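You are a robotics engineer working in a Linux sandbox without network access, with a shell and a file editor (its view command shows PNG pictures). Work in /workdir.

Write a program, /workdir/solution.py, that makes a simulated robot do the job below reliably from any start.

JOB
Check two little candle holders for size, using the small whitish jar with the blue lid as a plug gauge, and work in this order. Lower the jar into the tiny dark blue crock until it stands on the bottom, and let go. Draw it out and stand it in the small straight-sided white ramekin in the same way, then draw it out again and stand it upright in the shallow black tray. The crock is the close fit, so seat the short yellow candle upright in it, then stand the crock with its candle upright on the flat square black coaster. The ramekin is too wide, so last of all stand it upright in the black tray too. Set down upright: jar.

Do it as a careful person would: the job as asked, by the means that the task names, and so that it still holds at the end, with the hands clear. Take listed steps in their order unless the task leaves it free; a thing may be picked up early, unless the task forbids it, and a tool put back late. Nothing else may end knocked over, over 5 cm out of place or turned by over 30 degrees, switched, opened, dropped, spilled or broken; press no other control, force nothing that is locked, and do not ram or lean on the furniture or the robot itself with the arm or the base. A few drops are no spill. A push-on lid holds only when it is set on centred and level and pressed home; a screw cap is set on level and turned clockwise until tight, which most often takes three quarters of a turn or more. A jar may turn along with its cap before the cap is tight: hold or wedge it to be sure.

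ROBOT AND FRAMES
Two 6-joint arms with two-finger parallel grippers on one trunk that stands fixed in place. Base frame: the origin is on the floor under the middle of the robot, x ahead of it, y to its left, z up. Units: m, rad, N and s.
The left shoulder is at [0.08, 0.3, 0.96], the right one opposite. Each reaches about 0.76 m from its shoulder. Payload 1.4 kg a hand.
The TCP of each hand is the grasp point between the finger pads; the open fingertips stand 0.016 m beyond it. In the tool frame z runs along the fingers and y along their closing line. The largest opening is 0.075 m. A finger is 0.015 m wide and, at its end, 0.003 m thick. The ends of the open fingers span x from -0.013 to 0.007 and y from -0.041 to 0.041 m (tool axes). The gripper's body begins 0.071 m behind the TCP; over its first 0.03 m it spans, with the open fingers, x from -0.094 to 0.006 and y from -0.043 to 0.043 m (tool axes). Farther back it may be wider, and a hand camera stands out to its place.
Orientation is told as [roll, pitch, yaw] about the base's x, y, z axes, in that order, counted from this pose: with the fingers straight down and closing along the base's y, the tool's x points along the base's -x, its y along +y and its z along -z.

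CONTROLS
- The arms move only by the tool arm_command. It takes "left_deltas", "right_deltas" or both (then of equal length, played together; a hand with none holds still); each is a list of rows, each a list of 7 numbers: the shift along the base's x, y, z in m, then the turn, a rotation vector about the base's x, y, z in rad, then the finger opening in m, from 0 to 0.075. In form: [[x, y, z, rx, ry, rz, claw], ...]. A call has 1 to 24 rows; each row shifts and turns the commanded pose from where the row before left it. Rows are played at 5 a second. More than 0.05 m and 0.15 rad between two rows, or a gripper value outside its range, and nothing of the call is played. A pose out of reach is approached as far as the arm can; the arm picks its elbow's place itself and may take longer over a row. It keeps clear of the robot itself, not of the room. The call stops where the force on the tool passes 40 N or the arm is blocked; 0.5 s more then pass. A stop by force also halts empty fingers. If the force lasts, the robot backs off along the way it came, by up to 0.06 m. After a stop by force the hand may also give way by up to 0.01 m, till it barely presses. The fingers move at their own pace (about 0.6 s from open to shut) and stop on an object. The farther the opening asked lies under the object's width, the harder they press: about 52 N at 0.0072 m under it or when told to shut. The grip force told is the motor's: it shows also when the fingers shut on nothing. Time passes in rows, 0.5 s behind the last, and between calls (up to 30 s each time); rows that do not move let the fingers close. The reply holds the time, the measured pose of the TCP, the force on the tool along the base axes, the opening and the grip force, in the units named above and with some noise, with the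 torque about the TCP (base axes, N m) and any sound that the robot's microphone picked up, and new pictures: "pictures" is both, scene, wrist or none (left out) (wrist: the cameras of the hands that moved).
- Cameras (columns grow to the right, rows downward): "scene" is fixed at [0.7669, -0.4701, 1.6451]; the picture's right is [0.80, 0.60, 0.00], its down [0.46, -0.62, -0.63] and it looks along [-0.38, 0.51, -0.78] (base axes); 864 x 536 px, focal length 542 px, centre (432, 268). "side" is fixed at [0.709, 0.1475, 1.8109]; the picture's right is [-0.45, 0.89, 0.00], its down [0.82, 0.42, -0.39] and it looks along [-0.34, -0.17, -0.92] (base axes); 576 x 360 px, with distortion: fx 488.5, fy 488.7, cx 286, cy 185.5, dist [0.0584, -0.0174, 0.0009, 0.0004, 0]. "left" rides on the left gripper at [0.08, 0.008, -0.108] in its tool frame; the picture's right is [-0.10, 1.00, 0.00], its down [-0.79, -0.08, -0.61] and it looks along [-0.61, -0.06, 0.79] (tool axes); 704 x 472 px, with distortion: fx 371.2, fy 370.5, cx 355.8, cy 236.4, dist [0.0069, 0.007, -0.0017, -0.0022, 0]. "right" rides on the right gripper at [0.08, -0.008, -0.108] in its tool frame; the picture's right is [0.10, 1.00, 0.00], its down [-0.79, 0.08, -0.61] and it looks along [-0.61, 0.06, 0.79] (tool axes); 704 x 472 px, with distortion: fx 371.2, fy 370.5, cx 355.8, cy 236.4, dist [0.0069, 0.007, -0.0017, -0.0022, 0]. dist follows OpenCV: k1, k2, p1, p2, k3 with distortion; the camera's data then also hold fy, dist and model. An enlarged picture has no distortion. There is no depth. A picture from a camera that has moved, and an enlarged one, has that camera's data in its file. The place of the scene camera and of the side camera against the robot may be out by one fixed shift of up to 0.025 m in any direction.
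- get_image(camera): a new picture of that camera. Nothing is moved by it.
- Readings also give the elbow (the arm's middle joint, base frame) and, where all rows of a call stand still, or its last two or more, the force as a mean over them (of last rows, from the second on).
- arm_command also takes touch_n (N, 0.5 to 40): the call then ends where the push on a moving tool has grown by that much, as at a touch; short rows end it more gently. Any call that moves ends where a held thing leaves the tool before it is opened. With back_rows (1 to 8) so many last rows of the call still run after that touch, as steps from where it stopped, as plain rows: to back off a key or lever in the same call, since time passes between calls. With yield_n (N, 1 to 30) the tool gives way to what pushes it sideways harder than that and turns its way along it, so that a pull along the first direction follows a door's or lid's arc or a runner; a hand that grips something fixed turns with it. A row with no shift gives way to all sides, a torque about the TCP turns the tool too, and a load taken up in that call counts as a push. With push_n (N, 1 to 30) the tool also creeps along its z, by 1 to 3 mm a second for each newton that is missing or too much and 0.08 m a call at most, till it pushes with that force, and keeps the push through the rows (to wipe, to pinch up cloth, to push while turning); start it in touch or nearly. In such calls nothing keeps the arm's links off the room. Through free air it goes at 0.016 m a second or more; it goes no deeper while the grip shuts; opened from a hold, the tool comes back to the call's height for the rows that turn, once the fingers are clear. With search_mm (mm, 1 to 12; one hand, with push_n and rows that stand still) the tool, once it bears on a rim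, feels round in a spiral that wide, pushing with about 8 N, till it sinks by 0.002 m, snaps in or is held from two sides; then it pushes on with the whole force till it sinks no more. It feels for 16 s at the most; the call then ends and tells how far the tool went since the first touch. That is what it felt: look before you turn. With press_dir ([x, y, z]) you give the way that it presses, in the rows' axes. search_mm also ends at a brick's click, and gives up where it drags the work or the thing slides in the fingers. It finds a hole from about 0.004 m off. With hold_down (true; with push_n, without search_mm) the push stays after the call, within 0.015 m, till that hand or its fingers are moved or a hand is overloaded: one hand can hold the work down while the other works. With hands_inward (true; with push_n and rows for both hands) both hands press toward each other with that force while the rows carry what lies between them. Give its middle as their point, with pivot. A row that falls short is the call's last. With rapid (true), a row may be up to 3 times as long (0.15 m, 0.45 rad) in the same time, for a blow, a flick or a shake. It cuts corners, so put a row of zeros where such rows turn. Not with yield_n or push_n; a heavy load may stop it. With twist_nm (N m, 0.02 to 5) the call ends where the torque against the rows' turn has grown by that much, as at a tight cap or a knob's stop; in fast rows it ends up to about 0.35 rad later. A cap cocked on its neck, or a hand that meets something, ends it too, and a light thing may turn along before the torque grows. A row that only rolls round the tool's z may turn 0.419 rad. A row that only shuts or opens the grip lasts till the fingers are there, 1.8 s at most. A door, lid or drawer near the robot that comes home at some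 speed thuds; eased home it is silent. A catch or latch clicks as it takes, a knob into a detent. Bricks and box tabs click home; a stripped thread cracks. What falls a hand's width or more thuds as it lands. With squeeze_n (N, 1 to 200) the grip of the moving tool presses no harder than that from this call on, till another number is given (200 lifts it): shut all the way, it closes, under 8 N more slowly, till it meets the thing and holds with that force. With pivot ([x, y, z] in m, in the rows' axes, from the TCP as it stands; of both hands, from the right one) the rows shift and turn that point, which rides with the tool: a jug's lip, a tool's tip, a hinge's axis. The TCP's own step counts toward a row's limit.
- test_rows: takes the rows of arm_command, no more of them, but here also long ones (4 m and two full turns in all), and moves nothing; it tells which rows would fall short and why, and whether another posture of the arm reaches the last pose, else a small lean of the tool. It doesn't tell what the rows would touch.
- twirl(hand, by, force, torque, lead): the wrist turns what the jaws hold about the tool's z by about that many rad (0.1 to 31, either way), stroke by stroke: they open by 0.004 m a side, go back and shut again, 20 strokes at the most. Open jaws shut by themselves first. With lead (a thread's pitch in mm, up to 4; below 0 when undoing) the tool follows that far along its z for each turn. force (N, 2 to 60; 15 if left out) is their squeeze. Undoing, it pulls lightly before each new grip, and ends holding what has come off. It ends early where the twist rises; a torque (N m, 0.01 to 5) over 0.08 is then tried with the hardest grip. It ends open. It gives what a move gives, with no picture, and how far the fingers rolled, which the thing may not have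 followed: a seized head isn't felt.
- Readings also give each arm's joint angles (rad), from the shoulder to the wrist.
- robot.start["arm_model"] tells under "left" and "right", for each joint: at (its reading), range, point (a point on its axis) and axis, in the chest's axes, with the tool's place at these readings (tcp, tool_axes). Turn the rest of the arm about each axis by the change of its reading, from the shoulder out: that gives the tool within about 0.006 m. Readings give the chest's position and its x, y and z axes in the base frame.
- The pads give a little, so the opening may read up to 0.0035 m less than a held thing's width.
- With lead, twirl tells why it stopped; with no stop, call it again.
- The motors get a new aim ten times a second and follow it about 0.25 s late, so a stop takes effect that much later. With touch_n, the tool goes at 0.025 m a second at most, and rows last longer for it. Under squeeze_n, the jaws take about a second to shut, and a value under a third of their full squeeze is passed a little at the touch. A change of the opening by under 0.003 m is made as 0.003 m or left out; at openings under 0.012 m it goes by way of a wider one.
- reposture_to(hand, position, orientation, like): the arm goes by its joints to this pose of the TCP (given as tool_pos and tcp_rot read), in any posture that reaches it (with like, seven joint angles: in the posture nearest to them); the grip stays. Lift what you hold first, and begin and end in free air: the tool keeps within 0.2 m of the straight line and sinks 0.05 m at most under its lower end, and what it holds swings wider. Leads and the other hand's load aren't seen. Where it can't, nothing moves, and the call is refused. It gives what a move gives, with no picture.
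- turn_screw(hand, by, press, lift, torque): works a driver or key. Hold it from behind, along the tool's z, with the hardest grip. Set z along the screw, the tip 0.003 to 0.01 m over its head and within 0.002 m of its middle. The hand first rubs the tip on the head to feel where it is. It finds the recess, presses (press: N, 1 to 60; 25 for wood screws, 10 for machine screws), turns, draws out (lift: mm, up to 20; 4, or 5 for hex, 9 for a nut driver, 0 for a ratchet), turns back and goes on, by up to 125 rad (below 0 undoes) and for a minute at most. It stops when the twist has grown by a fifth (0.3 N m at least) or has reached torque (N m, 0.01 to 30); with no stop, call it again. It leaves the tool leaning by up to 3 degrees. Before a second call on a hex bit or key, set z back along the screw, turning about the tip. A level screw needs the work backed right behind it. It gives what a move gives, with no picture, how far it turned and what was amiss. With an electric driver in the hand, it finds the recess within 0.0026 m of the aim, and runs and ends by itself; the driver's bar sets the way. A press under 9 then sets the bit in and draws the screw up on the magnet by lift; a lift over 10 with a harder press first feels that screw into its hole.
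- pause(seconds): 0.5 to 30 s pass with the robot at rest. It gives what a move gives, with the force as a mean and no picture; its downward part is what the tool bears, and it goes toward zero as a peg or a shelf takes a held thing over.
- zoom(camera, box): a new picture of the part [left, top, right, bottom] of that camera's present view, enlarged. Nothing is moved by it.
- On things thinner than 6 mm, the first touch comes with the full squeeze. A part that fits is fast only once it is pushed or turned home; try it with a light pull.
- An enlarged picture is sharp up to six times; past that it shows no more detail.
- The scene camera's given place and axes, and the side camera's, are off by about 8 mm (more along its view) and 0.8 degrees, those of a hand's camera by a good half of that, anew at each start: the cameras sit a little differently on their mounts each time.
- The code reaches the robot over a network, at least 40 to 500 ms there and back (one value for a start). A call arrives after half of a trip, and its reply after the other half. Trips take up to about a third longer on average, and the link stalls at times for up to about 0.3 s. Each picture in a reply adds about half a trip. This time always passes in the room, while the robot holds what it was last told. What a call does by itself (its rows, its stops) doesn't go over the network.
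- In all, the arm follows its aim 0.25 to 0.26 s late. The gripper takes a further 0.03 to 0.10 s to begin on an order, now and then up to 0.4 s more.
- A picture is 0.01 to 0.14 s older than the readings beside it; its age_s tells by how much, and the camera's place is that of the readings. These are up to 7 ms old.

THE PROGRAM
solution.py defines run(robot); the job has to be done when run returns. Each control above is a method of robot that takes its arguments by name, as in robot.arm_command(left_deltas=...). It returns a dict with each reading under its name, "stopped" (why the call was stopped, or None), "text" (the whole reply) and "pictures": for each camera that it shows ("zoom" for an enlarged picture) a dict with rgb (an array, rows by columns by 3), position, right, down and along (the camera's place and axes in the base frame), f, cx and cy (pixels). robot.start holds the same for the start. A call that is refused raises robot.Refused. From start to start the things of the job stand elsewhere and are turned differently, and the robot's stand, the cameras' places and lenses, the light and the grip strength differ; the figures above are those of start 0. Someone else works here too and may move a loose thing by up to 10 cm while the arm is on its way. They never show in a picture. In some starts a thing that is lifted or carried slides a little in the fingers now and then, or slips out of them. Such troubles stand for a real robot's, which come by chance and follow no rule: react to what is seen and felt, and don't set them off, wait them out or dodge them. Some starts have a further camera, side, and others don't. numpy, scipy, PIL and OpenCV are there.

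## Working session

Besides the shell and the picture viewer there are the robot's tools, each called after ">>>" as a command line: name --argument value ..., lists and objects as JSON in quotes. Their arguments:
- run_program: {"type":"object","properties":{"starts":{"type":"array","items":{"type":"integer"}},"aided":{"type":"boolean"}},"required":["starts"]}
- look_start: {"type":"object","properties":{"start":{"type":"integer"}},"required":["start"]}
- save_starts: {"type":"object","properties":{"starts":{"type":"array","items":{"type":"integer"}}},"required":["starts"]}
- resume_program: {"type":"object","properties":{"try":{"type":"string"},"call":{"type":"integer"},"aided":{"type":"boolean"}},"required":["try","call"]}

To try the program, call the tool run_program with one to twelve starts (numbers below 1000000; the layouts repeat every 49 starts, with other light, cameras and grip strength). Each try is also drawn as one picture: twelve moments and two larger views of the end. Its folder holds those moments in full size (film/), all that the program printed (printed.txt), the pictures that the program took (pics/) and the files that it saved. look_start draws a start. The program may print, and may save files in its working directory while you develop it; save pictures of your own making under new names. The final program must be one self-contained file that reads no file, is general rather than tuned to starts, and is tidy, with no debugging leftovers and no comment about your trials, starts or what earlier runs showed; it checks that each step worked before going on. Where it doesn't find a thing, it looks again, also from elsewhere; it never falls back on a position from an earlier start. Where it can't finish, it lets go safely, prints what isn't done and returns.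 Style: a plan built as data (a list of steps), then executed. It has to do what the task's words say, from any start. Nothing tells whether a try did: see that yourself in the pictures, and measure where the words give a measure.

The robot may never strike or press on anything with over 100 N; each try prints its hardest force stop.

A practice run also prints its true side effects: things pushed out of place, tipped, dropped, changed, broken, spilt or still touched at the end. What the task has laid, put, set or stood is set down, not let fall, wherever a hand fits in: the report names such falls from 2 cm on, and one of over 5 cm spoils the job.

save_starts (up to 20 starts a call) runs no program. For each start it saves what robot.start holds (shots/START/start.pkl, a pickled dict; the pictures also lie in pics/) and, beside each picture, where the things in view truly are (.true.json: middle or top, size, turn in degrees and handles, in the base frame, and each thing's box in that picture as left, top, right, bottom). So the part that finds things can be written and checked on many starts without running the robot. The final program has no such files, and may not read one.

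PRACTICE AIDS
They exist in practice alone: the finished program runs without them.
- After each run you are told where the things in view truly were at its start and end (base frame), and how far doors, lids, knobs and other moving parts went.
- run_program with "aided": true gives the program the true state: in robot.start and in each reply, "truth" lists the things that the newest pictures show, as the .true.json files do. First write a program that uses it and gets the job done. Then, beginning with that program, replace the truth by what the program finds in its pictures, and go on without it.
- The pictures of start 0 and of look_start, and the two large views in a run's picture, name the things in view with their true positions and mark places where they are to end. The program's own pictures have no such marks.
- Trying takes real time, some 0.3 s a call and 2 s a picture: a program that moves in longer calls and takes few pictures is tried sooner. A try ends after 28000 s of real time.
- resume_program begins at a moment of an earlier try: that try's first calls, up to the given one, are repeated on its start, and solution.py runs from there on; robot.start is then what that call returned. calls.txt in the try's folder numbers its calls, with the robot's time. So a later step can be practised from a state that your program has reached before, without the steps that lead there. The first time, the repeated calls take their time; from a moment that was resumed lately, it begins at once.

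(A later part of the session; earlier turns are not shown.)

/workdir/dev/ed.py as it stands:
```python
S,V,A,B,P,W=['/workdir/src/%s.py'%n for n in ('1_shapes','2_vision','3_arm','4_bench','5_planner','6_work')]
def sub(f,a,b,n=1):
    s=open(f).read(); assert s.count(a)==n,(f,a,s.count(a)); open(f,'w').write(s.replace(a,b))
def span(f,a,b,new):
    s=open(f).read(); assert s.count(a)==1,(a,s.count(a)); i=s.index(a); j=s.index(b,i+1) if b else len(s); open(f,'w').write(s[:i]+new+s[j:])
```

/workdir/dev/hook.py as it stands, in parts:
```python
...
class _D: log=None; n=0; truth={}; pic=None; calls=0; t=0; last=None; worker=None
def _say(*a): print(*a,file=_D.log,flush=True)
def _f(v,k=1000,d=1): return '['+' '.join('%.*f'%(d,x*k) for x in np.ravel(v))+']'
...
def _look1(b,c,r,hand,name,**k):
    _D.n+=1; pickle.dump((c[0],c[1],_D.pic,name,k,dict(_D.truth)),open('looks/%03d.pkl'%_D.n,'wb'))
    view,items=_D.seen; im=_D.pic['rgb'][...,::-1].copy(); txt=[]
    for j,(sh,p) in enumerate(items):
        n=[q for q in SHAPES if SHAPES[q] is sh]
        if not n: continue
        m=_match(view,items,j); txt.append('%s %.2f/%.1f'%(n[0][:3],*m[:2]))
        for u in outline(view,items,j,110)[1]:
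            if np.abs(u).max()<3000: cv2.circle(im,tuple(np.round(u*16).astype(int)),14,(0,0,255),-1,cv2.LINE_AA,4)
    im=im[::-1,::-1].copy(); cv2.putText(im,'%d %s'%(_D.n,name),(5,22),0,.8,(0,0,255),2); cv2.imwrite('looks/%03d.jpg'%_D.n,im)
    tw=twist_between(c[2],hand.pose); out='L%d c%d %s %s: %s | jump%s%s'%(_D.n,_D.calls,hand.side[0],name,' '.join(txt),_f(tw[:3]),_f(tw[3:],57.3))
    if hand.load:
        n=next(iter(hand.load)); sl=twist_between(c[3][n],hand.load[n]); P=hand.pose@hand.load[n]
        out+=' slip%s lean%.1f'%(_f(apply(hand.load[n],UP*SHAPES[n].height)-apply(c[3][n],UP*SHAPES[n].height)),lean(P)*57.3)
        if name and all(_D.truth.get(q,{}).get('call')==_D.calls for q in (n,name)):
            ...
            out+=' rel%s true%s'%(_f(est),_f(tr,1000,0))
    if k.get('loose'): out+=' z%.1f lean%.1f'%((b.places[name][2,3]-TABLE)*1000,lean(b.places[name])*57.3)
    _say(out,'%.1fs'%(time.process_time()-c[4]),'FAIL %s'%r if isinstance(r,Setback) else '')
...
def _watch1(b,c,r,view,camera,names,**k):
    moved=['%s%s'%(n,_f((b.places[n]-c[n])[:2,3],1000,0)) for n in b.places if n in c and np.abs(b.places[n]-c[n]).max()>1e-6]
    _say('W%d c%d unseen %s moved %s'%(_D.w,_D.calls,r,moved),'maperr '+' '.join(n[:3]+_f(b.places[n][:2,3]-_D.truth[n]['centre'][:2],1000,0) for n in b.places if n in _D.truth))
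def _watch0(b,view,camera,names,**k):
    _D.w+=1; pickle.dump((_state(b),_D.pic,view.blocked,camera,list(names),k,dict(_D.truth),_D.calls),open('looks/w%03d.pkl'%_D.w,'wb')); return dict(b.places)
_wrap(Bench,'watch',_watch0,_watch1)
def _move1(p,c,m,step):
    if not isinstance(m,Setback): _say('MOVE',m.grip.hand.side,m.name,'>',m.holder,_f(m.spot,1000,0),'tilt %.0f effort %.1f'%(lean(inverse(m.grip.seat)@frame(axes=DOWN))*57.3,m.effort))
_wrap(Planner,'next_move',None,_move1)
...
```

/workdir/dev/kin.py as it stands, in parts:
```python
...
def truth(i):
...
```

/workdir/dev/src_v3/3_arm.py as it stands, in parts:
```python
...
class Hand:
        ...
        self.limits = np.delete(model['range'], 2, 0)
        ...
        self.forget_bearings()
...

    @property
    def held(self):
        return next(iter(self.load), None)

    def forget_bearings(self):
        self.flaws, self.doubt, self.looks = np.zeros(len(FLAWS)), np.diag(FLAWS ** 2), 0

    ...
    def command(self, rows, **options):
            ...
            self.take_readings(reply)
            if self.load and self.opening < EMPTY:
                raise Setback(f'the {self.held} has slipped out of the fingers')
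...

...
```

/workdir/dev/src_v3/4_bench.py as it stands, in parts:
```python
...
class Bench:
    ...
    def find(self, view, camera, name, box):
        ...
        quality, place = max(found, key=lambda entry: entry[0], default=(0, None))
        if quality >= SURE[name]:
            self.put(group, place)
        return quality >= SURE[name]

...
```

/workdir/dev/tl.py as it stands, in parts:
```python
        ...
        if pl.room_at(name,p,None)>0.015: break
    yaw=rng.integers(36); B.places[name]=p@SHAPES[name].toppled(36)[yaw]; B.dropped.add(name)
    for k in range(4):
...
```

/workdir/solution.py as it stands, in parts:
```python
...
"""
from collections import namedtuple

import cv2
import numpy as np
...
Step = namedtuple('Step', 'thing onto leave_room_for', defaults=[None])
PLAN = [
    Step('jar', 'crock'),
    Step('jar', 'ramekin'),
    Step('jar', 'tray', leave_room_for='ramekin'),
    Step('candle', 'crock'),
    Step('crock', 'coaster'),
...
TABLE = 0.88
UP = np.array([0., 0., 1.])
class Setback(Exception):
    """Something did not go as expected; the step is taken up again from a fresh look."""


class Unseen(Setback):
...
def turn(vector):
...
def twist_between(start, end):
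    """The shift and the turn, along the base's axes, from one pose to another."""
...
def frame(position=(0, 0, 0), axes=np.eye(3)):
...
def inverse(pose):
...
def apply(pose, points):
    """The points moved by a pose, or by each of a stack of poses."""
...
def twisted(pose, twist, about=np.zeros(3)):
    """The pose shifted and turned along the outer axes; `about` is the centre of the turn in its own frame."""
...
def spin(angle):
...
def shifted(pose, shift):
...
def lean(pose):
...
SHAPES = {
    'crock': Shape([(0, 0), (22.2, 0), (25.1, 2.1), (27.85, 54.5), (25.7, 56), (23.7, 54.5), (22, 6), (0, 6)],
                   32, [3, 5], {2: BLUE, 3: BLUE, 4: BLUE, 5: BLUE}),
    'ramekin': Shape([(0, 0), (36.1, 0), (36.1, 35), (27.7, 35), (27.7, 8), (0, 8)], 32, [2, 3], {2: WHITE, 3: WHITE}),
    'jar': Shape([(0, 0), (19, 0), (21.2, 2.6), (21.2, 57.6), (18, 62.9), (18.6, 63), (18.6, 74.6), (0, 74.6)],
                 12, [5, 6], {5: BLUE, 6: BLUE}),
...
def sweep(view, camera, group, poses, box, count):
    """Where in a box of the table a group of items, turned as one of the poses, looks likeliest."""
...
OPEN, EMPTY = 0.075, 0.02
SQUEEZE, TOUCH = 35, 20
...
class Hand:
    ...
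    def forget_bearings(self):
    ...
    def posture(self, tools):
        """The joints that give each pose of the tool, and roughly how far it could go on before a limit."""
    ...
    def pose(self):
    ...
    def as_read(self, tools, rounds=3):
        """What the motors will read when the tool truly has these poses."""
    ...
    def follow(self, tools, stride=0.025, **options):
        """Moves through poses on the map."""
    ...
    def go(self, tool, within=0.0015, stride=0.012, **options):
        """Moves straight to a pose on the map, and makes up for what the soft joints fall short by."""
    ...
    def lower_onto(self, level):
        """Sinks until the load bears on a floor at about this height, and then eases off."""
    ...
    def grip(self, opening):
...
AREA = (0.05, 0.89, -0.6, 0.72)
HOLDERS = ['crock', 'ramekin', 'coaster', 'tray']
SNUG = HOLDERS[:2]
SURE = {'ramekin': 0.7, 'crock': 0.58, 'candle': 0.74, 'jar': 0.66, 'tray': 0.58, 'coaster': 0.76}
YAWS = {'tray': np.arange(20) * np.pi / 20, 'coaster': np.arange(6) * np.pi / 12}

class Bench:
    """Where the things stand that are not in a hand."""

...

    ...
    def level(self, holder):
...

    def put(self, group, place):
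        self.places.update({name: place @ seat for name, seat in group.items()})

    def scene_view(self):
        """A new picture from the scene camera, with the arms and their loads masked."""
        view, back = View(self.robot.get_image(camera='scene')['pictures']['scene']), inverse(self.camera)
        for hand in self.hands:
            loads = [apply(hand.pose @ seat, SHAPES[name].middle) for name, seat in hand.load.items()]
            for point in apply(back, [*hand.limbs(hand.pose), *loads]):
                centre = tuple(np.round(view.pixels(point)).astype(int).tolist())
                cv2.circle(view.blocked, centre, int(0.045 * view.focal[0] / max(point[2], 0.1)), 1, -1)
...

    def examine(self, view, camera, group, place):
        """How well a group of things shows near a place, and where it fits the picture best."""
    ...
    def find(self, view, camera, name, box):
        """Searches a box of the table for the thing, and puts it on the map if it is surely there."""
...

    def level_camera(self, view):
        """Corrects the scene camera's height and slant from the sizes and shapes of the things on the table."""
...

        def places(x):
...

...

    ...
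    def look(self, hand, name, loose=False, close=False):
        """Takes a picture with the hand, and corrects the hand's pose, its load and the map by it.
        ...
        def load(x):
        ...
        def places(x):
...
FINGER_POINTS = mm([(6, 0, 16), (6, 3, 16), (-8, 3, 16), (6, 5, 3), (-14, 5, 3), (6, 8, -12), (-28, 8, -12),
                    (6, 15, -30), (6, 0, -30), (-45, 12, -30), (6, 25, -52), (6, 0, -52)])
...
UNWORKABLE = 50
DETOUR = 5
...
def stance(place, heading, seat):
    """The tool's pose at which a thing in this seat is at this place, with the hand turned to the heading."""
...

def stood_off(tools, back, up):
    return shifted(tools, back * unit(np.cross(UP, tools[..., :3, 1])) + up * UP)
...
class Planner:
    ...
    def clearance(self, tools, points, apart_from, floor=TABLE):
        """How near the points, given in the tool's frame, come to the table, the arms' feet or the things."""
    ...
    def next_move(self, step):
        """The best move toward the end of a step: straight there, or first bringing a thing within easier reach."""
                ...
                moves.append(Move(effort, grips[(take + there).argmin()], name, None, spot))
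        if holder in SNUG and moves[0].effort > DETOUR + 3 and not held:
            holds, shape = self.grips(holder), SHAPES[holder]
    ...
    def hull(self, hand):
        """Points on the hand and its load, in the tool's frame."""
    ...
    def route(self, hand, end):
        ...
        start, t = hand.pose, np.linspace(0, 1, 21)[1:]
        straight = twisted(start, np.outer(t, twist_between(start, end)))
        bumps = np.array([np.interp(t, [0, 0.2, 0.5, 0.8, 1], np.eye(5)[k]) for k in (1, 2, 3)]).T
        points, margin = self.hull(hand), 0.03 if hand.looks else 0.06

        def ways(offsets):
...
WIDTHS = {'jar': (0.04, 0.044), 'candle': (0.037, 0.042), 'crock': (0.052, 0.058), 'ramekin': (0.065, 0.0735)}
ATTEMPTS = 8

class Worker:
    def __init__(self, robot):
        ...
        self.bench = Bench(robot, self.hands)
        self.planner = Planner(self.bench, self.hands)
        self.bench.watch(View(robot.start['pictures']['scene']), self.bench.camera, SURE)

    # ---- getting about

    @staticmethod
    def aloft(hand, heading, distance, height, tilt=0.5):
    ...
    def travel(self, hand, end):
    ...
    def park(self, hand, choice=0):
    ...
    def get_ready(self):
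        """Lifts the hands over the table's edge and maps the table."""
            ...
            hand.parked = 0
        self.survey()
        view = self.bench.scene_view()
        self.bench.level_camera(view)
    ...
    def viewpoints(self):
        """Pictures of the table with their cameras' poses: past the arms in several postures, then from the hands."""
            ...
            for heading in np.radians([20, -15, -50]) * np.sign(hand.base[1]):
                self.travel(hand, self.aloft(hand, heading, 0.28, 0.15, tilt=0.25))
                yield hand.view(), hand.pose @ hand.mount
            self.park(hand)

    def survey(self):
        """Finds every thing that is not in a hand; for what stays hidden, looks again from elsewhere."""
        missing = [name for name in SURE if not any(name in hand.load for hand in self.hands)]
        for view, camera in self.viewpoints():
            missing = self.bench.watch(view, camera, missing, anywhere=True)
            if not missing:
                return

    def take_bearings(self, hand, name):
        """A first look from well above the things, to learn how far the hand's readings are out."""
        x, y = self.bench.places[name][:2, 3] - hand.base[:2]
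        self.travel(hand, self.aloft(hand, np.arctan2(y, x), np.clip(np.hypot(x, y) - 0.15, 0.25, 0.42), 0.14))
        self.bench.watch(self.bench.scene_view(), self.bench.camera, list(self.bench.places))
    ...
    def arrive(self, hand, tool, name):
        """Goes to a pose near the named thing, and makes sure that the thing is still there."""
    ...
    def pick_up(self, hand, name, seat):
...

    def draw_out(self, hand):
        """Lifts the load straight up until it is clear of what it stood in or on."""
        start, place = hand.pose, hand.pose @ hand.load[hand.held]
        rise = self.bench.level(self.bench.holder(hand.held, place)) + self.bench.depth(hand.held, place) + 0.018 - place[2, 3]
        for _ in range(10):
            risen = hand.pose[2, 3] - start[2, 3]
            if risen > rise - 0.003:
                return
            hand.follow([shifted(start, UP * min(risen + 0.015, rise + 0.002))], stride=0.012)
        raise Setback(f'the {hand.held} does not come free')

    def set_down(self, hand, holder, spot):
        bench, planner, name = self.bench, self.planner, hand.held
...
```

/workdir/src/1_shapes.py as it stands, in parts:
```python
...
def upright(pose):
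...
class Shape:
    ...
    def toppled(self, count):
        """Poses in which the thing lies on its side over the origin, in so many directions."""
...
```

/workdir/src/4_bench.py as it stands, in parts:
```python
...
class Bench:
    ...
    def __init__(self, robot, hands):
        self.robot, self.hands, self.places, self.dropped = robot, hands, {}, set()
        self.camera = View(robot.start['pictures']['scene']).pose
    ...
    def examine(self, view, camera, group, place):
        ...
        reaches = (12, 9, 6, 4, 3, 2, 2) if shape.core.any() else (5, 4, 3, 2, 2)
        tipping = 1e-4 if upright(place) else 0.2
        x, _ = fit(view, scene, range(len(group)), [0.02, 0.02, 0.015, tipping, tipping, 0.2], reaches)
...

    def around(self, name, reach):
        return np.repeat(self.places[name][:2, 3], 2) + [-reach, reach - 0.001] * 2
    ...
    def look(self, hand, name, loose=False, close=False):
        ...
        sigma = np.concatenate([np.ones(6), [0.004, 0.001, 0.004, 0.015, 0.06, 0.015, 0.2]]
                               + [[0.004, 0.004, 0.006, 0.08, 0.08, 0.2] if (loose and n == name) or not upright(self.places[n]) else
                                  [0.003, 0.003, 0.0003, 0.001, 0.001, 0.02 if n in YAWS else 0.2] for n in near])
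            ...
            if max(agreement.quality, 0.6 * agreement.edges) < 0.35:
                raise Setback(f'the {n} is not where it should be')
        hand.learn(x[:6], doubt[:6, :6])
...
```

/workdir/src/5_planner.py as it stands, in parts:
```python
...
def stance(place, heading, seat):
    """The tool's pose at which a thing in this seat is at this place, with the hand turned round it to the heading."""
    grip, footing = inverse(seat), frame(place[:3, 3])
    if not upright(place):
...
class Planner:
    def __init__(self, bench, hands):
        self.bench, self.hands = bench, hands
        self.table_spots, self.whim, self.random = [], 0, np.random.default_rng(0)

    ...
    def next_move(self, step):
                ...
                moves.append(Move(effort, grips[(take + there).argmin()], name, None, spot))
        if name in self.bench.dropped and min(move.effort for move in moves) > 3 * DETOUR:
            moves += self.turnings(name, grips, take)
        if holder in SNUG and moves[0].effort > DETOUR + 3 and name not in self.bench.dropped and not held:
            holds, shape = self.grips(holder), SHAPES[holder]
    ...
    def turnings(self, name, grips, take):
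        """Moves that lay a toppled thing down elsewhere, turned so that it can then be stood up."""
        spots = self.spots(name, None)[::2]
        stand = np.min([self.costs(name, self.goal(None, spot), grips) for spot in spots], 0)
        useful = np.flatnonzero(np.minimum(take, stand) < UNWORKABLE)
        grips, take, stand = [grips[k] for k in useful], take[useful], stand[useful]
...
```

View /tmp/m.png

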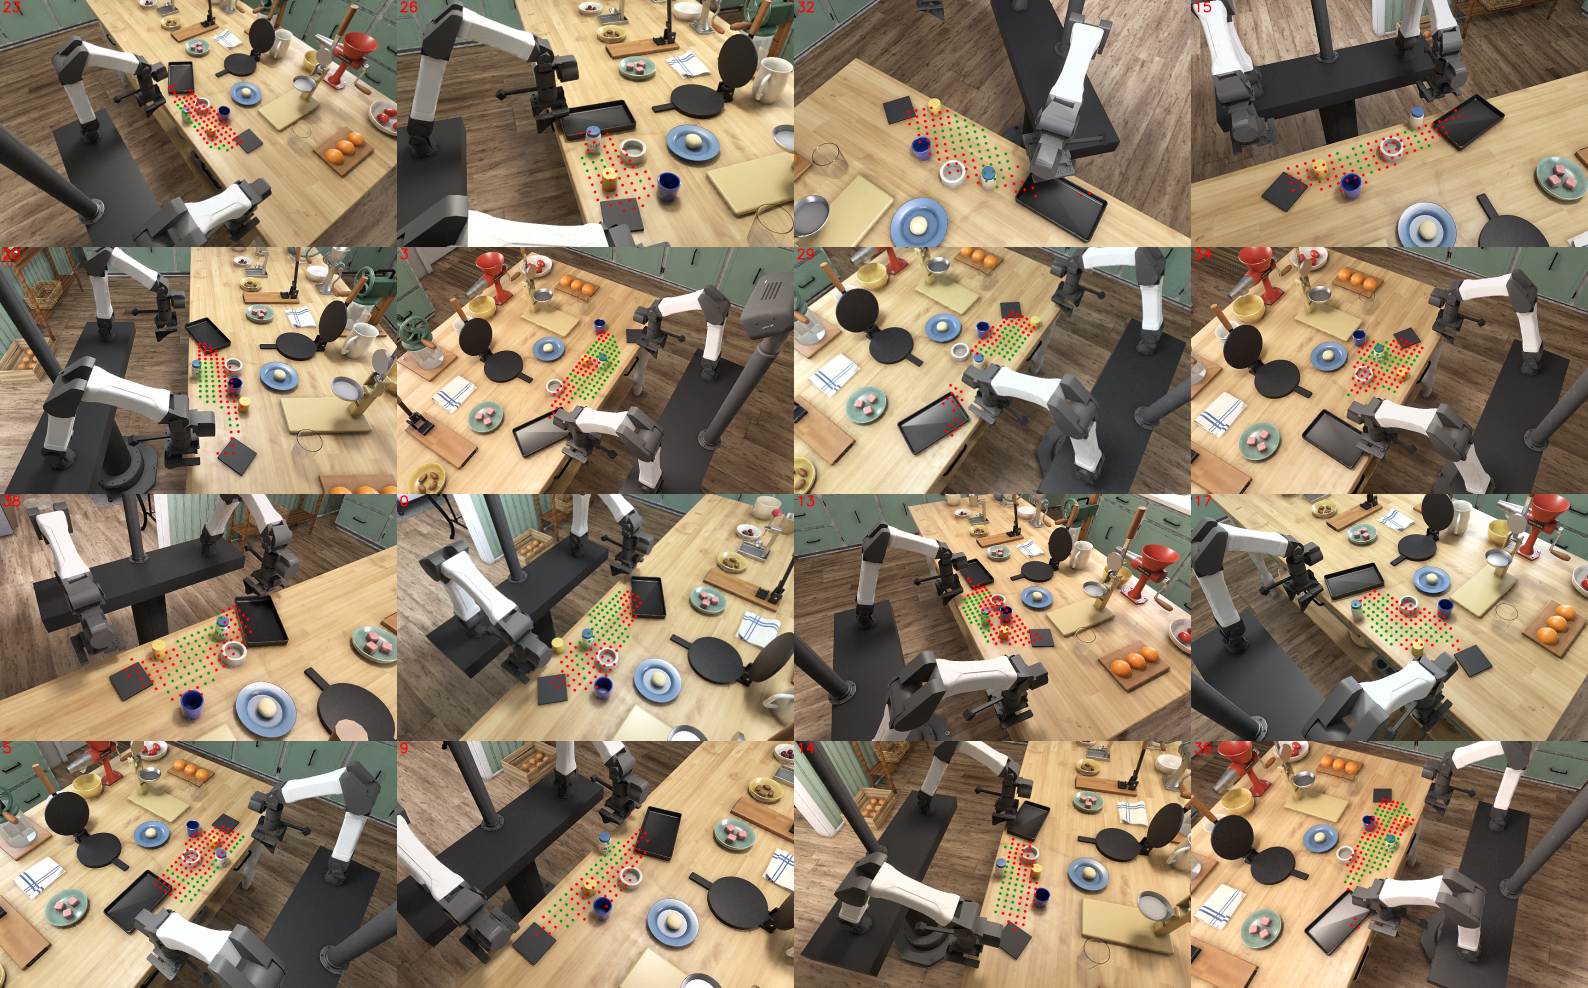

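```bash
cd /workdir/dev && python - <<'E'
from ed import *
sub(S,'''the step is taken up again from a fresh look."""

''','''the step is taken up again from a fresh look."""

''')
# ---- bench
sub(B,"self.robot, self.hands, self.places, self.dropped = robot, hands, {}, set()","self.robot, self.hands, self.places, self.refuted = robot, hands, {}, {}")
sub(B,'''    """Where the things stand that are not in a hand."""''','''    """Where the things are that are not in a hand.

    A thing in `refuted` has gone astray and may have toppled; its entry lists where it was sought in vain.
    """''')
sub(B,"tipping = 1e-4 if upright(place) else 0.2","tipping = 0.2 if self.unsteady(name) else 1e-4")
span(B,'    def around(self','    def level_camera','''    def find(self, view, camera, name, box, least):
        """Searches a box of the table for the thing, and puts it on the map if it shows well enough."""
        group, on_table = self.group(name), frame(UP * TABLE)
        items = [(SHAPES[n], seat) for n, seat in group.items()]
        guesses = sweep(view, camera, items, on_table @ spin(YAWS.get(name, np.zeros(1))), box, 5)
        guesses += [self.places[holder] for holder in SNUG if holder in self.places and name not in HOLDERS]
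        if self.unsteady(name):
            guesses += sweep(view, camera, items, on_table @ SHAPES[name].toppled(16), self.around(name, 0.24), 10)
        found = [self.examine(view, camera, group, self.rested(name, guess)) for guess in guesses]
        found = [(quality - 0.1 * sum(alike(place, other) for other in self.refuted.get(name, ())), place)
                 for quality, place in found if quality >= least]
        if found:
            self.put(group, self.rested(name, max(found, key=lambda entry: entry[0])[1]))
        return bool(found)

    def around(self, name, reach):
        return np.repeat(self.places[name][:2, 3], 2) + [-reach, reach - 0.001] * 2

    def watch(self, view, camera, names, anywhere=False):
        """Brings the places of the things up to date; returns those that the picture does not show."""
        unseen = []
        for name in names:
            box, least = AREA, SURE[name]
            if name in self.refuted and not anywhere:
                continue
            if name in self.places and name not in self.refuted:
                group, place = self.group(name), self.places[name]
                quality, found = self.examine(view, camera, group, place)
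                if quality >= least:
                    if np.linalg.norm(twist_between(place, found) * [1, 1, 0, 0, 0, SHAPES[name].core[0]]) > 0.009:
                        self.put(group, self.rested(name, found))
                    continue
                box, least = AREA if anywhere else self.around(name, 0.12), max(least, quality + 0.15)
            if not self.find(view, camera, name, box, least):
                unseen.append(name)
        return unseen

''')
sub(B,'''    def put(self, group, place):''','''    def unsteady(self, name):
        return name in self.refuted and name not in YAWS

    def missed(self, name):
        """Notes that the thing is not where the map has it, and returns the setback."""
        if name in self.places:
            self.refuted.setdefault(name, []).append(self.places[name])
        return Setback(f'the {name} is not where it should be')

    def put(self, group, place):''')
sub(B,"if (loose and n == name) or not upright(self.places[n]) else","if (loose and n == name) or self.unsteady(n) else")
sub(B,"raise Setback(f'the {n} is not where it should be')","raise self.missed(n)")
sub(B,'''class Bench:''','''def alike(place, other):
    return np.linalg.norm((place - other)[:3, 3]) < 0.02 and place[:3, 2] @ other[:3, 2] > 0.9


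class Bench:''')

# ---- planner
span(P,"    grip, footing = inverse(seat)","def stood_off",'''    grip, bearing = inverse(seat), np.arctan2(place[1, 2], place[0, 2])
    footing = frame(place[:3, 3]) @ spin(bearing) @ frame(axes=turn([0, lean(place), 0]))
    return footing @ spin(heading - bearing * (lean(place) < np.pi / 4) - np.arctan2(-grip[0, 1], grip[1, 1])) @ grip


''')
sub(P,"        if name in self.bench.dropped and min(move.effort for move in moves) > 3 * DETOUR:","        if not holder and moves[0].effort > 3 * DETOUR and self.bench.unsteady(name):")
sub(P," and name not in self.bench.dropped and not held:"," and not held:")
sub(P,"        spots = self.spots(name, None)[::2]\n","        spots = self.spots(name, None)\n        spots = spots[::len(spots) // 16 + 1]\n")
sub(P,'''        straight = twisted(start, np.outer(t, twist_between(start, end)))
''','''        straight = twisted(start, np.outer(t, twist_between(start, end)))
        straight = min((twisted(straight, np.outer(t, [0, 0, 0, 0, 0, extra])) for extra in (0, 2 * np.pi, -2 * np.pi)),
                       key=lambda tools: np.abs(hand.posture(tools).angles[:, 5]).max())
''')

# ---- work
sub(W,"ATTEMPTS = 8","ROUNDS, ATTEMPTS = 40, 9")
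sub(W,"import" if 0 else '''        self.survey()
        view = self.bench.scene_view()''','''        self.survey()
        view = self.bench.scene_view()''')
span(W,"    def survey(self):","    def take_bearings",'''    def survey(self):
        """Finds every thing that is not in a hand; for what stays hidden, looks again from elsewhere."""
        missing = [name for name in SURE if not self.hand_with(name)]
        for view, camera in self.viewpoints():
            missing = self.bench.watch(view, camera, missing, anywhere=True)
            if not missing:
                return
        for name in missing:
            if name not in self.bench.refuted:
                raise self.bench.missed(name)

''')
sub(W,'''    # ---- getting about
''','''    def hand_with(self, name):
        return next((hand for hand in self.hands if name in hand.load), None)

    # ---- getting about
''')
sub(W,'''            for hand in self.hands:
                self.park(hand, choice)
''','''            for hand in self.hands:
                with suppress(Setback):
                    self.park(hand, choice)
''')
sub(W,'''                self.travel(hand, self.aloft(hand, heading, 0.28, 0.15, tilt=0.25))
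''','''                with suppress(Setback):
                    self.travel(hand, self.aloft(hand, heading, 0.28, 0.15, tilt=0.25))
''')
sub(S,"from collections import namedtuple\n","from collections import namedtuple\nfrom contextlib import suppress\n")
span(W,"    def draw_out(self","    def set_down",'''    def draw_out(self, hand):
        """Lifts the load straight up until it is clear of what it was in or on."""
        name, start, place = hand.held, hand.pose, hand.pose @ hand.load[hand.held]
        rise = (self.bench.rested(name, place) - place)[2, 3] + self.bench.depth(name, place) + 0.018
        for _ in range(10):
            risen = hand.pose[2, 3] - start[2, 3]
            if risen > rise - 0.003:
                return
            hand.follow([shifted(start, UP * min(risen + 0.015, rise + 0.002))], stride=0.012)
        raise Setback(f'the {name} does not come free')

''')
span(W,"    def set_down(self","",'''    def set_down(self, hand, move):
        bench, planner, name, holder = self.bench, self.planner, hand.held, move.holder

        def goal():
            return planner.goal(holder, move.spot) @ move.attitude

        heading, depth = planner.heading(hand, name, goal(), hand.load[name]), bench.depth(name, goal())

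        def above_it(up):
            return shifted(stance(goal(), heading, hand.load[name]), UP * up)

        outlook = planner.outlook(hand, above_it(depth + 0.013), holder)
        self.arrive(hand, shifted(above_it(depth + 0.013), outlook), holder)
        hand.go(shifted(above_it(depth + 0.011), 0.45 * outlook))
        bench.look(hand, holder, close=True)
        for up in (depth + 0.005, depth - 0.012) if holder in SNUG else (0.012,):
            hand.go(above_it(up), touch_n=TOUCH)
            bench.look(hand, holder, close=True)
        fingertips = apply(above_it(0), FINGER_POINTS)[:, 2].min()
        drop = max(bench.level(holder) + depth + 0.001 - fingertips, 0) if holder in SNUG else 0
        if holder == 'crock':
            hand.go(above_it(0.022), within=0.002, touch_n=TOUCH)
        if drop > 0.003:
            hand.go(above_it(drop), within=0.002, touch_n=TOUCH)
        else:
            hand.follow([above_it(0.005)], stride=0.004, touch_n=TOUCH)
            hand.lower_onto(goal()[2, 3] + drop)
        self.let_go(hand)
        bench.look(hand, name, loose=True, close=True)
        place, rested = bench.places[name], bench.rested(name, bench.places[name])
        if bench.holder(name, place) != holder or not alike(place, goal()) or abs((place - rested)[2, 3]) > 0.006:
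            raise bench.missed(name)
        bench.put(bench.group(name), rested)
        if upright(rested):
            bench.refuted.pop(name, None)

    def let_go(self, hand):
        """Opens the fingers and draws them back; what they held is taken to be under them."""
        start, name, load, hand.load = hand.pose, hand.held, hand.load, {}
        if load:
            group = {other: inverse(load[name]) @ seat for other, seat in load.items()}
            self.bench.put(group, self.bench.rested(name, start @ load[name]))
        hand.grip(OPEN)
        hand.follow([stood_off(start, 0.01, 0.02), stood_off(start, 0.055, 0.045)], stride=0.012)

    # ---- the steps

    def errand(self, step, put_aside):
        """The step itself, or what has to be stood on the table first: a thing in hand, or one that has toppled."""
        for hand in self.hands:
            if hand.load and (put_aside or hand.held != step.thing):
                return Step(hand.held, None)
        for name in step.onto, step.thing:
            if name in self.bench.places and not upright(self.bench.places[name]):
                return Step(name, None)
        return step

    def make(self, move):
        hand = move.grip.hand
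        if move.effort > UNWORKABLE:
            raise Setback(f'no hand can move the {move.name}')
        for other in self.hands:
            if other is not hand:
                self.park(other)
        if not hand.load:
            self.pick_up(hand, move.name, move.grip.seat)
        self.set_down(hand, move)

    def carry_out(self, step, put_aside):
        """Makes moves until the step is done."""
        for _ in range(7):
            if self.holds_good(step) and SHAPES[step.thing].height < SHAPES[step.onto].height - SHAPES[step.onto].floor:
                return
            move = self.planner.next_move(self.errand(step, put_aside))
            if not move.grip.hand.looks:
                self.take_bearings(move.grip.hand, move.name)
                continue
            self.make(move)
            if move.holder:
                return
        raise Setback(f'the {step.thing} gets no nearer to the {step.onto}')

    def holds_good(self, step):
        """Whether the step's thing stands upright where the step puts it."""
        if self.hand_with(step.thing):
            return step.onto in self.hand_with(step.thing).load
        place = self.bench.places.get(step.thing)
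        return place is not None and upright(place) and self.bench.holder(step.thing, place) == step.onto

    def pending(self, plan):
        """The steps not yet made, after those whose result has to last but has come undone."""
        lasting = {step.thing: step for step in plan}.values()
        return [step for step in plan if step not in self.made or (step in lasting and not self.holds_good(step))]

    def recover(self, failures):
        """Gets the hands clear, with what they still hold, and maps the table afresh."""
        self.planner.whim = max(failures - 1, 0)
        for hand in self.hands:
            if hand.load and hand.opening > EMPTY:
                self.draw_out(hand)
            elif hand.load or hand.order != OPEN or self.planner.clearance(hand.pose, FINGER_POINTS, ()) < 0.02:
                self.bench.refuted.update({name: [] for name in hand.load})
                self.let_go(hand)
            if failures % 3 == 0 and not hand.load:
                hand.forget_bearings()
        self.survey()

    def work(self, plan):
        """Goes through the plan, and checks at its end that all of it still holds; returns what is not done."""
        failures = 0
        for _ in range(ROUNDS):
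            try:
                if not self.planner.table_spots:
                    self.get_ready()
                elif failures:
                    self.recover(failures)
                elif not self.pending(plan):
                    self.survey()
                if not self.pending(plan):
                    break
                step = self.pending(plan)[0]
                self.carry_out(step, put_aside=failures % 3 == 0)
                self.made.add(step)
                failures = self.planner.whim = 0
            except (Setback, self.robot.Refused) as trouble:
                print(f'Setback: {trouble}.')
                failures += 1
                if failures == ATTEMPTS:
                    break
        return self.pending(plan)

    def stand_down(self):
        """Sets down whatever is still in a hand, and gets the hands clear."""
        for hand in self.hands:
            with suppress(Setback, self.robot.Refused):
                if hand.load:
                    self.make(self.planner.next_move(Step(hand.held, None)))
            with suppress(Setback, self.robot.Refused):
                if hand.load:
                    hand.follow([shifted(hand.pose, self.drop_to_rest(hand))], stride=0.005, touch_n=TOUCH)
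            with suppress(Setback, self.robot.Refused):
                if hand.order != OPEN:
                    self.let_go(hand)
                self.park(hand)

    def drop_to_rest(self, hand):
        """The shift that brings the load down onto what is under it."""
        place = hand.pose @ hand.load[hand.held]
        return (self.bench.rested(hand.held, place) - place)[:3, 3]


def run(robot):
    worker = Worker(robot)
    undone = worker.work(PLAN)
    worker.stand_down()
    for step in undone:
        print(f'Not done: standing the {step.thing} in or on the {step.onto}.')
''')
sub(W,'''        name, start, place = hand.held, hand.pose, hand.pose @ hand.load[hand.held]
        rise = (self.bench.rested(name, place) - place)[2, 3] + self.bench.depth(name, place) + 0.018
''','''        name, start = hand.held, hand.pose
        rise = self.drop_to_rest(hand)[2] + self.bench.depth(name, start @ hand.load[name]) + 0.018
''')
sub(W,"        self.planner = Planner(self.bench, self.hands)\n","        self.planner, self.made = Planner(self.bench, self.hands), set()\n")
E
cat > knock.py <<'E'


# ======== development: drop a thing on purpose, tilted, to practise standing it up
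_sd=Worker.set_down
def _set_down(s,hand,move):
    rng=np.random.default_rng(int(abs(s.robot.start['left_tool_pos'][0])*1e6)+_SEED)
    name=_WHAT[rng.integers(len(_WHAT))]
    if hand.held==name and not getattr(s,'_knocked',0):
        s._knocked=1; pl=s.planner; here=(hand.pose@hand.load[name])[:3,3]; goal=pl.goal(move.holder,move.spot)[:3,3]
        aim=here+(goal-here)*rng.uniform(0.2,0.7)
        for _ in range(300):
            spots=sorted(pl.spots(name,None),key=lambda p:np.linalg.norm((p-aim)[:2]))[:12]; spot=spots[rng.integers(len(spots))]
            a=rng.uniform(0,6.28); base=stance(frame([*spot[:2],TABLE+0.035]),np.arctan2(*(spot-hand.base)[1::-1])+rng.normal()*0.3,hand.load[name])
            end=twisted(base,np.r_[0,0,0,np.cos(a),np.sin(a),0]*0.85)
            if hand.posture(hand.as_read(end)).spare>0.01 and pl.clearance(end,pl.hull(hand),())>0.012: break
        s.travel(hand,end); _say('KNOCK',name); hand.grip(OPEN); hand.follow([shifted(hand.pose,UP*0.04)]); hand.grip(0)
    return _sd(s,hand,move)
Worker.set_down=_set_down
E
cat > build.sh <<'E'
#!/bin/bash
cd /workdir
if [ "$1" = final ]; then cat src/[0-9]_*.py > solution.py; else cat src/[0-9]_*.py dev/hook.py > solution.py; fi
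if [ "$1" = knock ]; then cat dev/knock.py >> solution.py; echo "_WHAT='$2'.split(','); _SEED=${3:-0}" >> solution.py; fi
python -m py_compile solution.py && wc -l solution.py
E
sed -i 's/B.dropped.add(name)/B.refuted[name]=[]/' tl.py
export OMP_NUM_THREADS=1 && (python tl.py 0 > /tmp/a0 & python tl.py 1 > /tmp/a1; wait); cat /tmp/a0 /tmp/a1 | sort -n; ./build.sh knock jar
```

```text
0 candle [ 0.46 -0.19] top toward 220 6s R>up-50:0,2 
1 jar [ 0.58 -0.1 ] top toward 180 12s R>up-40:0,1 
2 jar [ 0.56 -0.07] top toward 290 21s R>up-60:70,2 FAIL
3 jar [ 0.57 -0.19] top toward 140 20s R>up-50:1,1 
4 candle [ 0.66 -0.14] top toward 190 11s R>up-50:0,2 
5 candle [ 0.55 -0.17] top toward 190 4s R>up-40:1,1 
6 candle [ 0.49 -0.1 ] top toward 60 26s R>lie120:4,1 L>up-50:1,2 
7 jar [ 0.51 -0.05] top toward 160 24s L>up-40:0,1 
8 jar [ 0.67 -0.08] top toward 240 48s R>up-40:59,1 FAIL
9 candle [0.5  0.02] top toward 90 5s L>up-50:3,2 
10 jar [ 0.54 -0.06] top toward 350 44s L>lie140:0,1 R>up60:2,0 
11 jar [ 0.56 -0.13] top toward 350 71s R>lie120:0,1 L>up-50:1,1 
12 candle [ 0.58 -0.17] top toward 250 15s R>up-50:1,1 
13 candle [ 0.56 -0.01] top toward 90 24s R>lie140:5,3 L>up-40:8,1 
14 candle [ 0.6  -0.03] top toward 80 10s L>up-50:70,2 FAIL
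15 candle [ 0.54 -0.16] top toward 100 24s R>lie-90:3,0 R>up-50:0,1 
16 candle [ 0.51 -0.18] top toward 30 15s L>up-60:149,6 FAIL
17 candle [ 0.56 -0.18] top toward 290 33s R>lie-80:5,0 R>up-40:1,1 
18 candle [ 0.49 -0.13] top toward 70 19s R>lie110:1,1 L>up-50:5,2 
19 jar [0.64 0.01] top toward 20 59s R>lie140:4,1 L>up-50:1,2 
20 candle [ 0.71 -0.06] top toward 220 14s R>up-30:133,1 FAIL
21 candle [0.48 0.01] top toward 150 2s R>up60:7,0 
22 jar [ 0.45 -0.16] top toward 280 16s R>up60:2,0 
23 jar [0.47 0.1 ] top toward 260 38s L>lie90:2,1 L>up60:1,0 
24 candle [ 0.51 -0.11] top toward 330 27s L>lie140:1,1 R>up60:2,0 
25 candle [0.62 0.02] top toward 90 16s L>up-40:62,1 FAIL
26 jar [0.52 0.12] top toward 330 23s L>lie120:0,1 R>up-50:3,3 
27 candle [ 0.44 -0.01] top toward 260 2s R>up-50:1,2 
28 jar [0.47 0.17] top toward 330 46s L>lie110:0,1 R>up-40:4,1 
29 jar [0.59 0.16] top toward 110 8s L>up-50:1,2 
30 jar [ 0.54 -0.05] top toward 270 45s R>up-50:60,2 FAIL
31 candle [0.56 0.01] top toward 270 8s R>up50:4,0 
32 candle [0.49 0.22] top toward 90 6s L>up-60:5,6 
33 jar [ 0.56 -0.04] top toward 330 70s L>lie140:1,0 R>up60:2,0 
34 jar [ 0.67 -0.07] top toward 40 39s R>lie140:8,2 L>up60:2,0 
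35 jar [0.52 0.05] top toward 170 8s L>up-40:0,2 
36 candle [ 0.55 -0.2 ] top toward 290 31s R>lie-90:3,0 R>up-50:0,1 
37 jar [ 0.48 -0.  ] top toward 280 19s R>up60:2,0 
38 jar [0.55 0.04] top toward 300 31s R>up-50:66,2 FAIL
39 candle [ 0.56 -0.13] top toward 50 20s L>up-40:136,1 FAIL
1557 solution.py
```

```bash
cd /workdir/dev && python - <<'E'
from ed import *
span(W,"    def stand_down(self):","def run(robot)",'''    def stand_down(self):
        """Sets down whatever is still in a hand, and gets the hands clear."""
        for hand in self.hands:
            with suppress(Setback, self.robot.Refused):
                if hand.load or hand.order != OPEN:
                    self.get_rid(hand)
                self.park(hand)


''')
sub(W,'''    def draw_out(self, hand):''','''    def drop_to_rest(self, hand):
        """The shift that brings the load down onto what is under it."""
        place = hand.pose @ hand.load[hand.held]
        return (self.bench.rested(hand.held, place) - place)[:3, 3]

    def draw_out(self, hand):''')
sub(W,'''    # ---- the steps
''','''    def get_rid(self, hand):
        """Frees the hand without a look; a load that it still has is first lowered onto the table by touch."""
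        with suppress(Setback):
            if hand.laden:
                self.draw_out(hand)
                self.park(hand)
                hand.follow([shifted(hand.pose, self.drop_to_rest(hand))], stride=0.005, touch_n=TOUCH)
        self.bench.refuted.update({name: [] for name in hand.load})
        self.let_go(hand)

    # ---- the steps
''')
span(W,"        self.planner.whim = max(failures - 1, 0)","    def work(self",'''        for hand in self.hands:
            if hand.laden and failures % 4:
                self.draw_out(hand)
            elif hand.load or hand.order != OPEN or self.planner.clearance(hand.pose, FINGER_POINTS, ()) < 0.02:
                self.get_rid(hand)
            if failures % 3 == 0 and not hand.load:
                hand.forget_bearings()
        self.survey()

''')
sub(W,'''            try:
                if not self.planner.table_spots:''','''            self.planner.whim, self.bench.leniency = max(failures - 1, 0), 0.03 * failures
            try:
                if self.planner.table_spots is None:''')
sub(W,"failures = self.planner.whim = 0","failures = 0")
sub(P,"self.table_spots, self.whim, self.random = [], 0,","self.table_spots, self.whim, self.random = None, 0,")
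sub(A,'''    def forget_bearings(self):''','''    @property
    def laden(self):
        return bool(self.load) and self.opening > EMPTY

    def forget_bearings(self):''')
sub(A,"if self.load and self.opening < EMPTY:","if self.load and not self.laden:")
sub(B,"self.robot, self.hands, self.places, self.refuted = robot, hands, {}, {}","self.robot, self.hands, self.places, self.refuted, self.leniency = robot, hands, {}, {}, 0")
sub(B,"box, least = AREA, SURE[name]\n","box, least = AREA, SURE[name] - self.leniency\n")
sub(B,"                if quality >= least:\n                    if np","                if quality >= SURE[name]:\n                    if np")
sub(B,"max(least, quality + 0.15)","max(SURE[name], quality + 0.15)")
E
sed -i "s/^def _move1(p,c,m,step):/def _move1(p,c,m,step):\n    z=inverse(m.grip.seat)[:3,2] if not isinstance(m,Setback) else 0/; s/'tilt %.0f effort %.1f'%(lean(inverse(m.grip.seat)@frame(axes=DOWN))\*57.3,m.effort))/'tilt %.0f effort %.1f'%(np.arctan2(z[0],-z[2])*57.3,m.effort),'' if upright(m.attitude) else 'LYING')/" hook.py
python - <<'E'
s=open('/workdir/dev/hook.py').read()
s=s.replace("""for n in b.places if n in _D.truth))
def _watch0""","""for n in b.places if n in _D.truth).replace('@',''),*['%s axis%s truetilt %s'%(n,_f(b.places[n][:3,2],1,2),_D.truth.get(n,{}).get('tilt')) for n in b.refuted if n in b.places])
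def _watch0""").replace("_f(b.places[n][:2,3]-_D.truth[n]['centre'][:2],1000,0)","_f(apply(b.places[n],SHAPES[n].middle)[:2]-_D.truth[n]['centre'][:2],1000,0)").replace(".replace('@','')","")
s=s.replace("if k.get('loose'): out+=","if name in b.places and (k.get('loose') or name in b.refuted): out+=")
open('/workdir/dev/hook.py','w').write(s)
E
./build.sh knock jar
```

```text
1565 solution.py
```

>>> run_program --starts '[16]' --aided true

```text
start 16: the program ran to its end; ended at 550 s after 323 calls; force stops 0; side effects: none; picture: runs/017_start16/film.png
truly, at the start (base frame, m): miniature jar middle [0.419, -0.09, 0.917], turned -81.0 degrees; blue pot top [0.54, -0.128, 0.886], turned -60.0 degrees; ramekin top [0.59, 0.044, 0.888], turned 30.0 degrees; black drip tray middle [0.53, 0.248, 0.892], turned -45.0 degrees; votive candle middle [0.431, -0.237, 0.905], turned -55.0 degrees; miniature blue crock middle [0.54, -0.128, 0.908], turned -60.0 degrees; slate coaster middle [0.576, -0.252, 0.884], turned -120.0 degrees; ramekin middle [0.59, 0.044, 0.897], turned 30.0 degrees; canning table middle drawer middle [0.606, 0.4, 0.743], slid to 0.0 (shut 0.0, open 0.36); canning table right drawer middle [0.606, -0.193, 0.743], slid to 0.0 (shut 0.0, open 0.36)
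truly, at the end (base frame, m): miniature jar middle [0.555, 0.206, 0.921], turned -72.0 degrees; blue pot top [0.579, -0.253, 0.894], turned -78.0 degrees; ramekin top [0.512, 0.288, 0.892], turned 60.0 degrees; black drip tray middle [0.53, 0.248, 0.892], turned -45.0 degrees; votive candle middle [0.58, -0.253, 0.919], turned -65.0 degrees; miniature blue crock middle [0.579, -0.253, 0.916], turned -78.0 degrees; slate coaster middle [0.576, -0.252, 0.884], turned -120.0 degrees; ramekin middle [0.512, 0.288, 0.901], turned 60.0 degrees
truly, parts that move: canning table middle drawer slides from 0 (shut) to 360 (open) mm: 0 at the start, 0 to 0 on the way, 0 at the end; canning table right drawer slides from 0 (shut) to 360 (open) mm: 0 at the start, 0 to 0 on the way, 0 at the end; citrus press lever turns from 0 (shut) to 85 (open) degrees: 0 at the start, 0 to 0 on the way, 0 at the end
Setback: the jar has slipped out of the fingers.
```

```bash
cd /workdir && grep -v "^  c" runs/017_start16/dbg.txt | sed -n '9,36p' | cut -c1-230; python dev/mo.py /tmp/m.png 4 0.55 runs/017_start16/looks/00[5-9].jpg runs/017_start16/looks/01[0-6].jpg
```

```text
L3 c17 r jar: ram 0.74/0.8 cro 0.90/0.5 jar 0.86/1.0 tra 0.84/0.7 coa 0.93/0.4 | jump[0.4 1.7 -0.9][-0.1 -0.1 0.2] 0.5s 
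L4 c23 r jar: ram 0.68/0.8 cro 0.84/0.5 jar 0.82/1.0 tra 0.92/0.4 coa 0.98/0.2 | jump[0.7 0.4 -0.6][-0.0 -0.1 0.1] 0.5s 
KNOCK jar
SETBACK c37 the jar has slipped out of the fingers
W5 c42 unseen [] moved ['jar[-7 13]'] maperr ram[21 1] cro[20 0] can[20 1] tra[21 4] coa[21 0] jar[21 2] jar axis[0.00 0.00 1.00] truetilt 0
MOVE right jar > crock [0 0 0] tilt 35 effort 0.1 
W6 c45 unseen [] moved [] maperr ram[21 1] cro[20 0] can[20 1] tra[21 4] coa[21 0] jar[21 2] jar axis[0.00 0.00 1.00] truetilt 0
L5 c46 r jar: ram 0.86/0.7 cro 0.85/0.9 tra 0.81/0.6 coa 1.00/0.1 jar 0.84/1.0 | jump[3.8 -0.4 -0.6][0.3 0.2 -0.6] z-0.0 lean0.2 0.5s 
L6 c49 r jar: ram 0.72/0.6 cro 0.89/0.9 tra 0.84/0.4 jar 0.88/1.0 | jump[0.5 0.5 -0.6][-0.1 -0.0 -0.0] z-0.3 lean0.2 0.4s 
L7 c54 r jar: ram 0.66/0.3 cro 0.93/0.6 tra 0.77/0.4 jar 0.84/1.0 | jump[0.6 0.6 -0.5][-0.0 -0.0 0.1] z-0.3 lean0.2 0.4s 
W7 c65 unseen ['candle'] moved [] maperr ram[20 0] cro[20 1] can[20 1] tra[20 3] coa[21 0]
L8 c66 r crock: jar 0.77/0.8 ram 0.87/1.0 cro 0.88/0.7 tra 0.77/0.3 coa 0.99/0.3 | jump[1.0 3.1 0.1][0.2 0.0 0.1] slip[0.1 0.2 -0.1] lean1.1 rel[-7.1 -59.2 85.5] true[-8 -60 87] 0.5s 
L9 c70 r crock: jar 0.72/0.8 ram 0.88/1.0 cro 0.94/0.5 tra 0.91/0.3 coa 0.97/0.2 | jump[0.6 -0.9 0.1][0.0 -0.1 0.1] slip[0.0 -0.1 -0.1] lean0.1 rel[-2.2 -32.4 81.4] true[-3 -33 82] 0.5s 
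L10 c75 r crock: jar 0.77/0.8 ram 0.87/1.0 cro 0.86/0.3 tra 0.82/0.3 coa 0.92/0.1 | jump[0.8 0.3 -0.3][-0.1 0.1 0.0] slip[-0.0 0.0 0.1] lean0.5 rel[2.0 0.4 70.1] true[1 0 71] 0.5s 
L11 c81 r crock: jar 0.79/0.7 ram 0.83/1.0 cro 0.77/0.6 tra 0.81/0.4 coa 0.98/0.2 | jump[0.2 1.2 -0.8][-0.1 0.0 0.0] slip[0.1 0.0 -0.1] lean0.1 rel[-0.3 2.4 52.9] true[-1 2 54] 0.6s 
L12 c93 r jar: ram 0.80/0.9 cro 0.90/0.8 tra 0.86/0.5 coa 0.95/0.5 jar 0.86/0.7 | jump[-0.6 0.2 0.3][-0.0 -0.2 -0.0] z5.7 lean0.2 0.5s 
MOVE right jar > ramekin [0 0 0] tilt 55 effort 1.1 
W8 c95 unseen [] moved [] maperr ram[19 1] cro[20 1] can[20 1] tra[22 -2] coa[20 1] jar[20 1]
L13 c96 r jar: ram 0.75/1.0 cro 0.99/0.6 tra 0.82/0.5 coa 1.00/0.2 jar 0.81/0.7 | jump[-0.3 -0.1 -0.4][-0.0 0.1 -0.0] 0.4s 
L14 c99 r jar: ram 0.69/1.0 cro 0.97/0.6 tra 0.83/0.4 coa 0.98/0.2 jar 0.95/0.6 | jump[0.7 0.3 0.3][0.0 0.0 0.0] 0.5s 
L15 c102 r jar: ram 0.64/1.0 cro 0.92/0.6 tra 0.50/0.3 coa 0.96/0.2 jar 0.83/0.5 | jump[0.6 0.0 0.5][-0.1 -0.0 -0.2] 0.6s 
W9 c116 unseen [] moved [] maperr ram[20 2] cro[20 3] can[20 1] tra[22 -3] coa[21 1]
L16 c117 r ramekin: jar 0.92/0.7 ram 0.85/0.5 tra 0.89/0.4 | jump[1.3 -0.1 -1.9][-0.3 0.1 -0.2] slip[1.0 0.1 -3.4] lean1.6 rel[-22.3 -87.7 90.3] true[-22 -88 91] 0.4s 
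L17 c123 r ramekin: jar 0.88/0.7 ram 0.86/0.2 tra 0.89/0.4 | jump[-0.4 0.8 -0.5][-0.1 -0.1 0.0] slip[0.2 -0.0 -0.2] lean0.3 rel[-10.5 -35.1 69.8] true[-10 -35 70] 0.3s 
L18 c126 r ramekin: jar 0.89/0.7 ram 0.98/0.2 tra 0.89/0.4 | jump[1.1 -0.6 -0.3][-0.1 -0.1 -0.1] slip[0.2 -0.2 -0.3] lean0.3 rel[0.8 -1.1 59.1] true[2 0 59] 0.3s 
L19 c129 r ramekin: jar 0.85/0.6 ram 0.88/0.5 tra 0.84/0.4 | jump[0.6 0.5 -0.9][-0.1 0.0 0.0] slip[-0.1 -0.1 0.4] lean0.6 rel[1.4 0.7 40.2] true[2 2 40] 0.5s 
L20 c135 r jar: ram 0.98/0.3 tra 0.93/0.5 jar 0.87/0.8 | jump[1.0 0.5 0.1][0.0 -0.1 -0.1] z8.2 lean0.5 0.4s 
MOVE left jar > tray [-45 12 0] tilt 50 effort 0.7 
```

```bash
cd /workdir && grep -B4 -A5 KNOCK runs/017_start16/dbg.txt | cut -c1-200; python - <<'E'
import pickle,numpy as np
f=open('/workdir/runs/017_start16/moves.pkl','rb'); pickle.load(f)
while True:
    c,h,rows,k,a=pickle.load(f)
    if 30<=c<=37: print(c,a[h+'_tool_pos'],a[h+'_tcp_rot'])
    if c>37: break
E
```

```text
  c31 t59 r n6 d[0.0 0.0 0.0] got[0.3 -0.4 0.0] F[0 0 1] o40.8 g31 
  c32 t60 r n2 d[0.0 0.0 15.0] got[-4.6 -2.9 5.3] F[1 0 -2] o40.8 g31 
  c33 t61 r n2 d[4.6 3.0 14.6] got[3.6 2.6 13.0] F[-2 -1 -4] o40.8 g31 
  c34 t66 r n20 d[62.3 65.7 19.5] got[65.6 67.4 29.9] F[2 3 1] o40.8 g31 
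KNOCK jar
  c35 t68 r n4 d[0.0 0.0 0.0] got[1.2 0.0 2.4] F[0 0 2] o75.2 g0 
  c36 t69 r n2 d[-0.0 0.1 39.9] got[1.6 1.5 30.6] F[-1 -3 -3] o75.2 g0 
  c37 t74 r n6 d[0.0 0.0 0.0] got[-0.2 -0.3 3.2] F[2 1 -1] o0.0 g34 
SETBACK c37 the jar has slipped out of the fingers
  c38 t76 r n4 d[0.0 0.0 0.0] got[-0.1 0.1 0.2] F[1 0 -1] o74.4 g0 
30 [0.4202, -0.093, 0.947] [-0.049, -0.592, 0.598]
31 [0.4205, -0.0934, 0.947] [-0.047, -0.592, 0.597]
32 [0.4159, -0.0963, 0.9523] [-0.048, -0.564, 0.597]
33 [0.4195, -0.0937, 0.9653] [-0.049, -0.586, 0.599]
34 [0.4851, -0.0263, 0.9952] [-1.037, -0.496, 1.211]
35 [0.4863, -0.0263, 0.9976] [-1.053, -0.501, 1.213]
36 [0.4879, -0.0248, 1.0282] [-1.049, -0.487, 1.211]
37 [0.4877, -0.0251, 1.0314] [-1.052, -0.485, 1.209]
```

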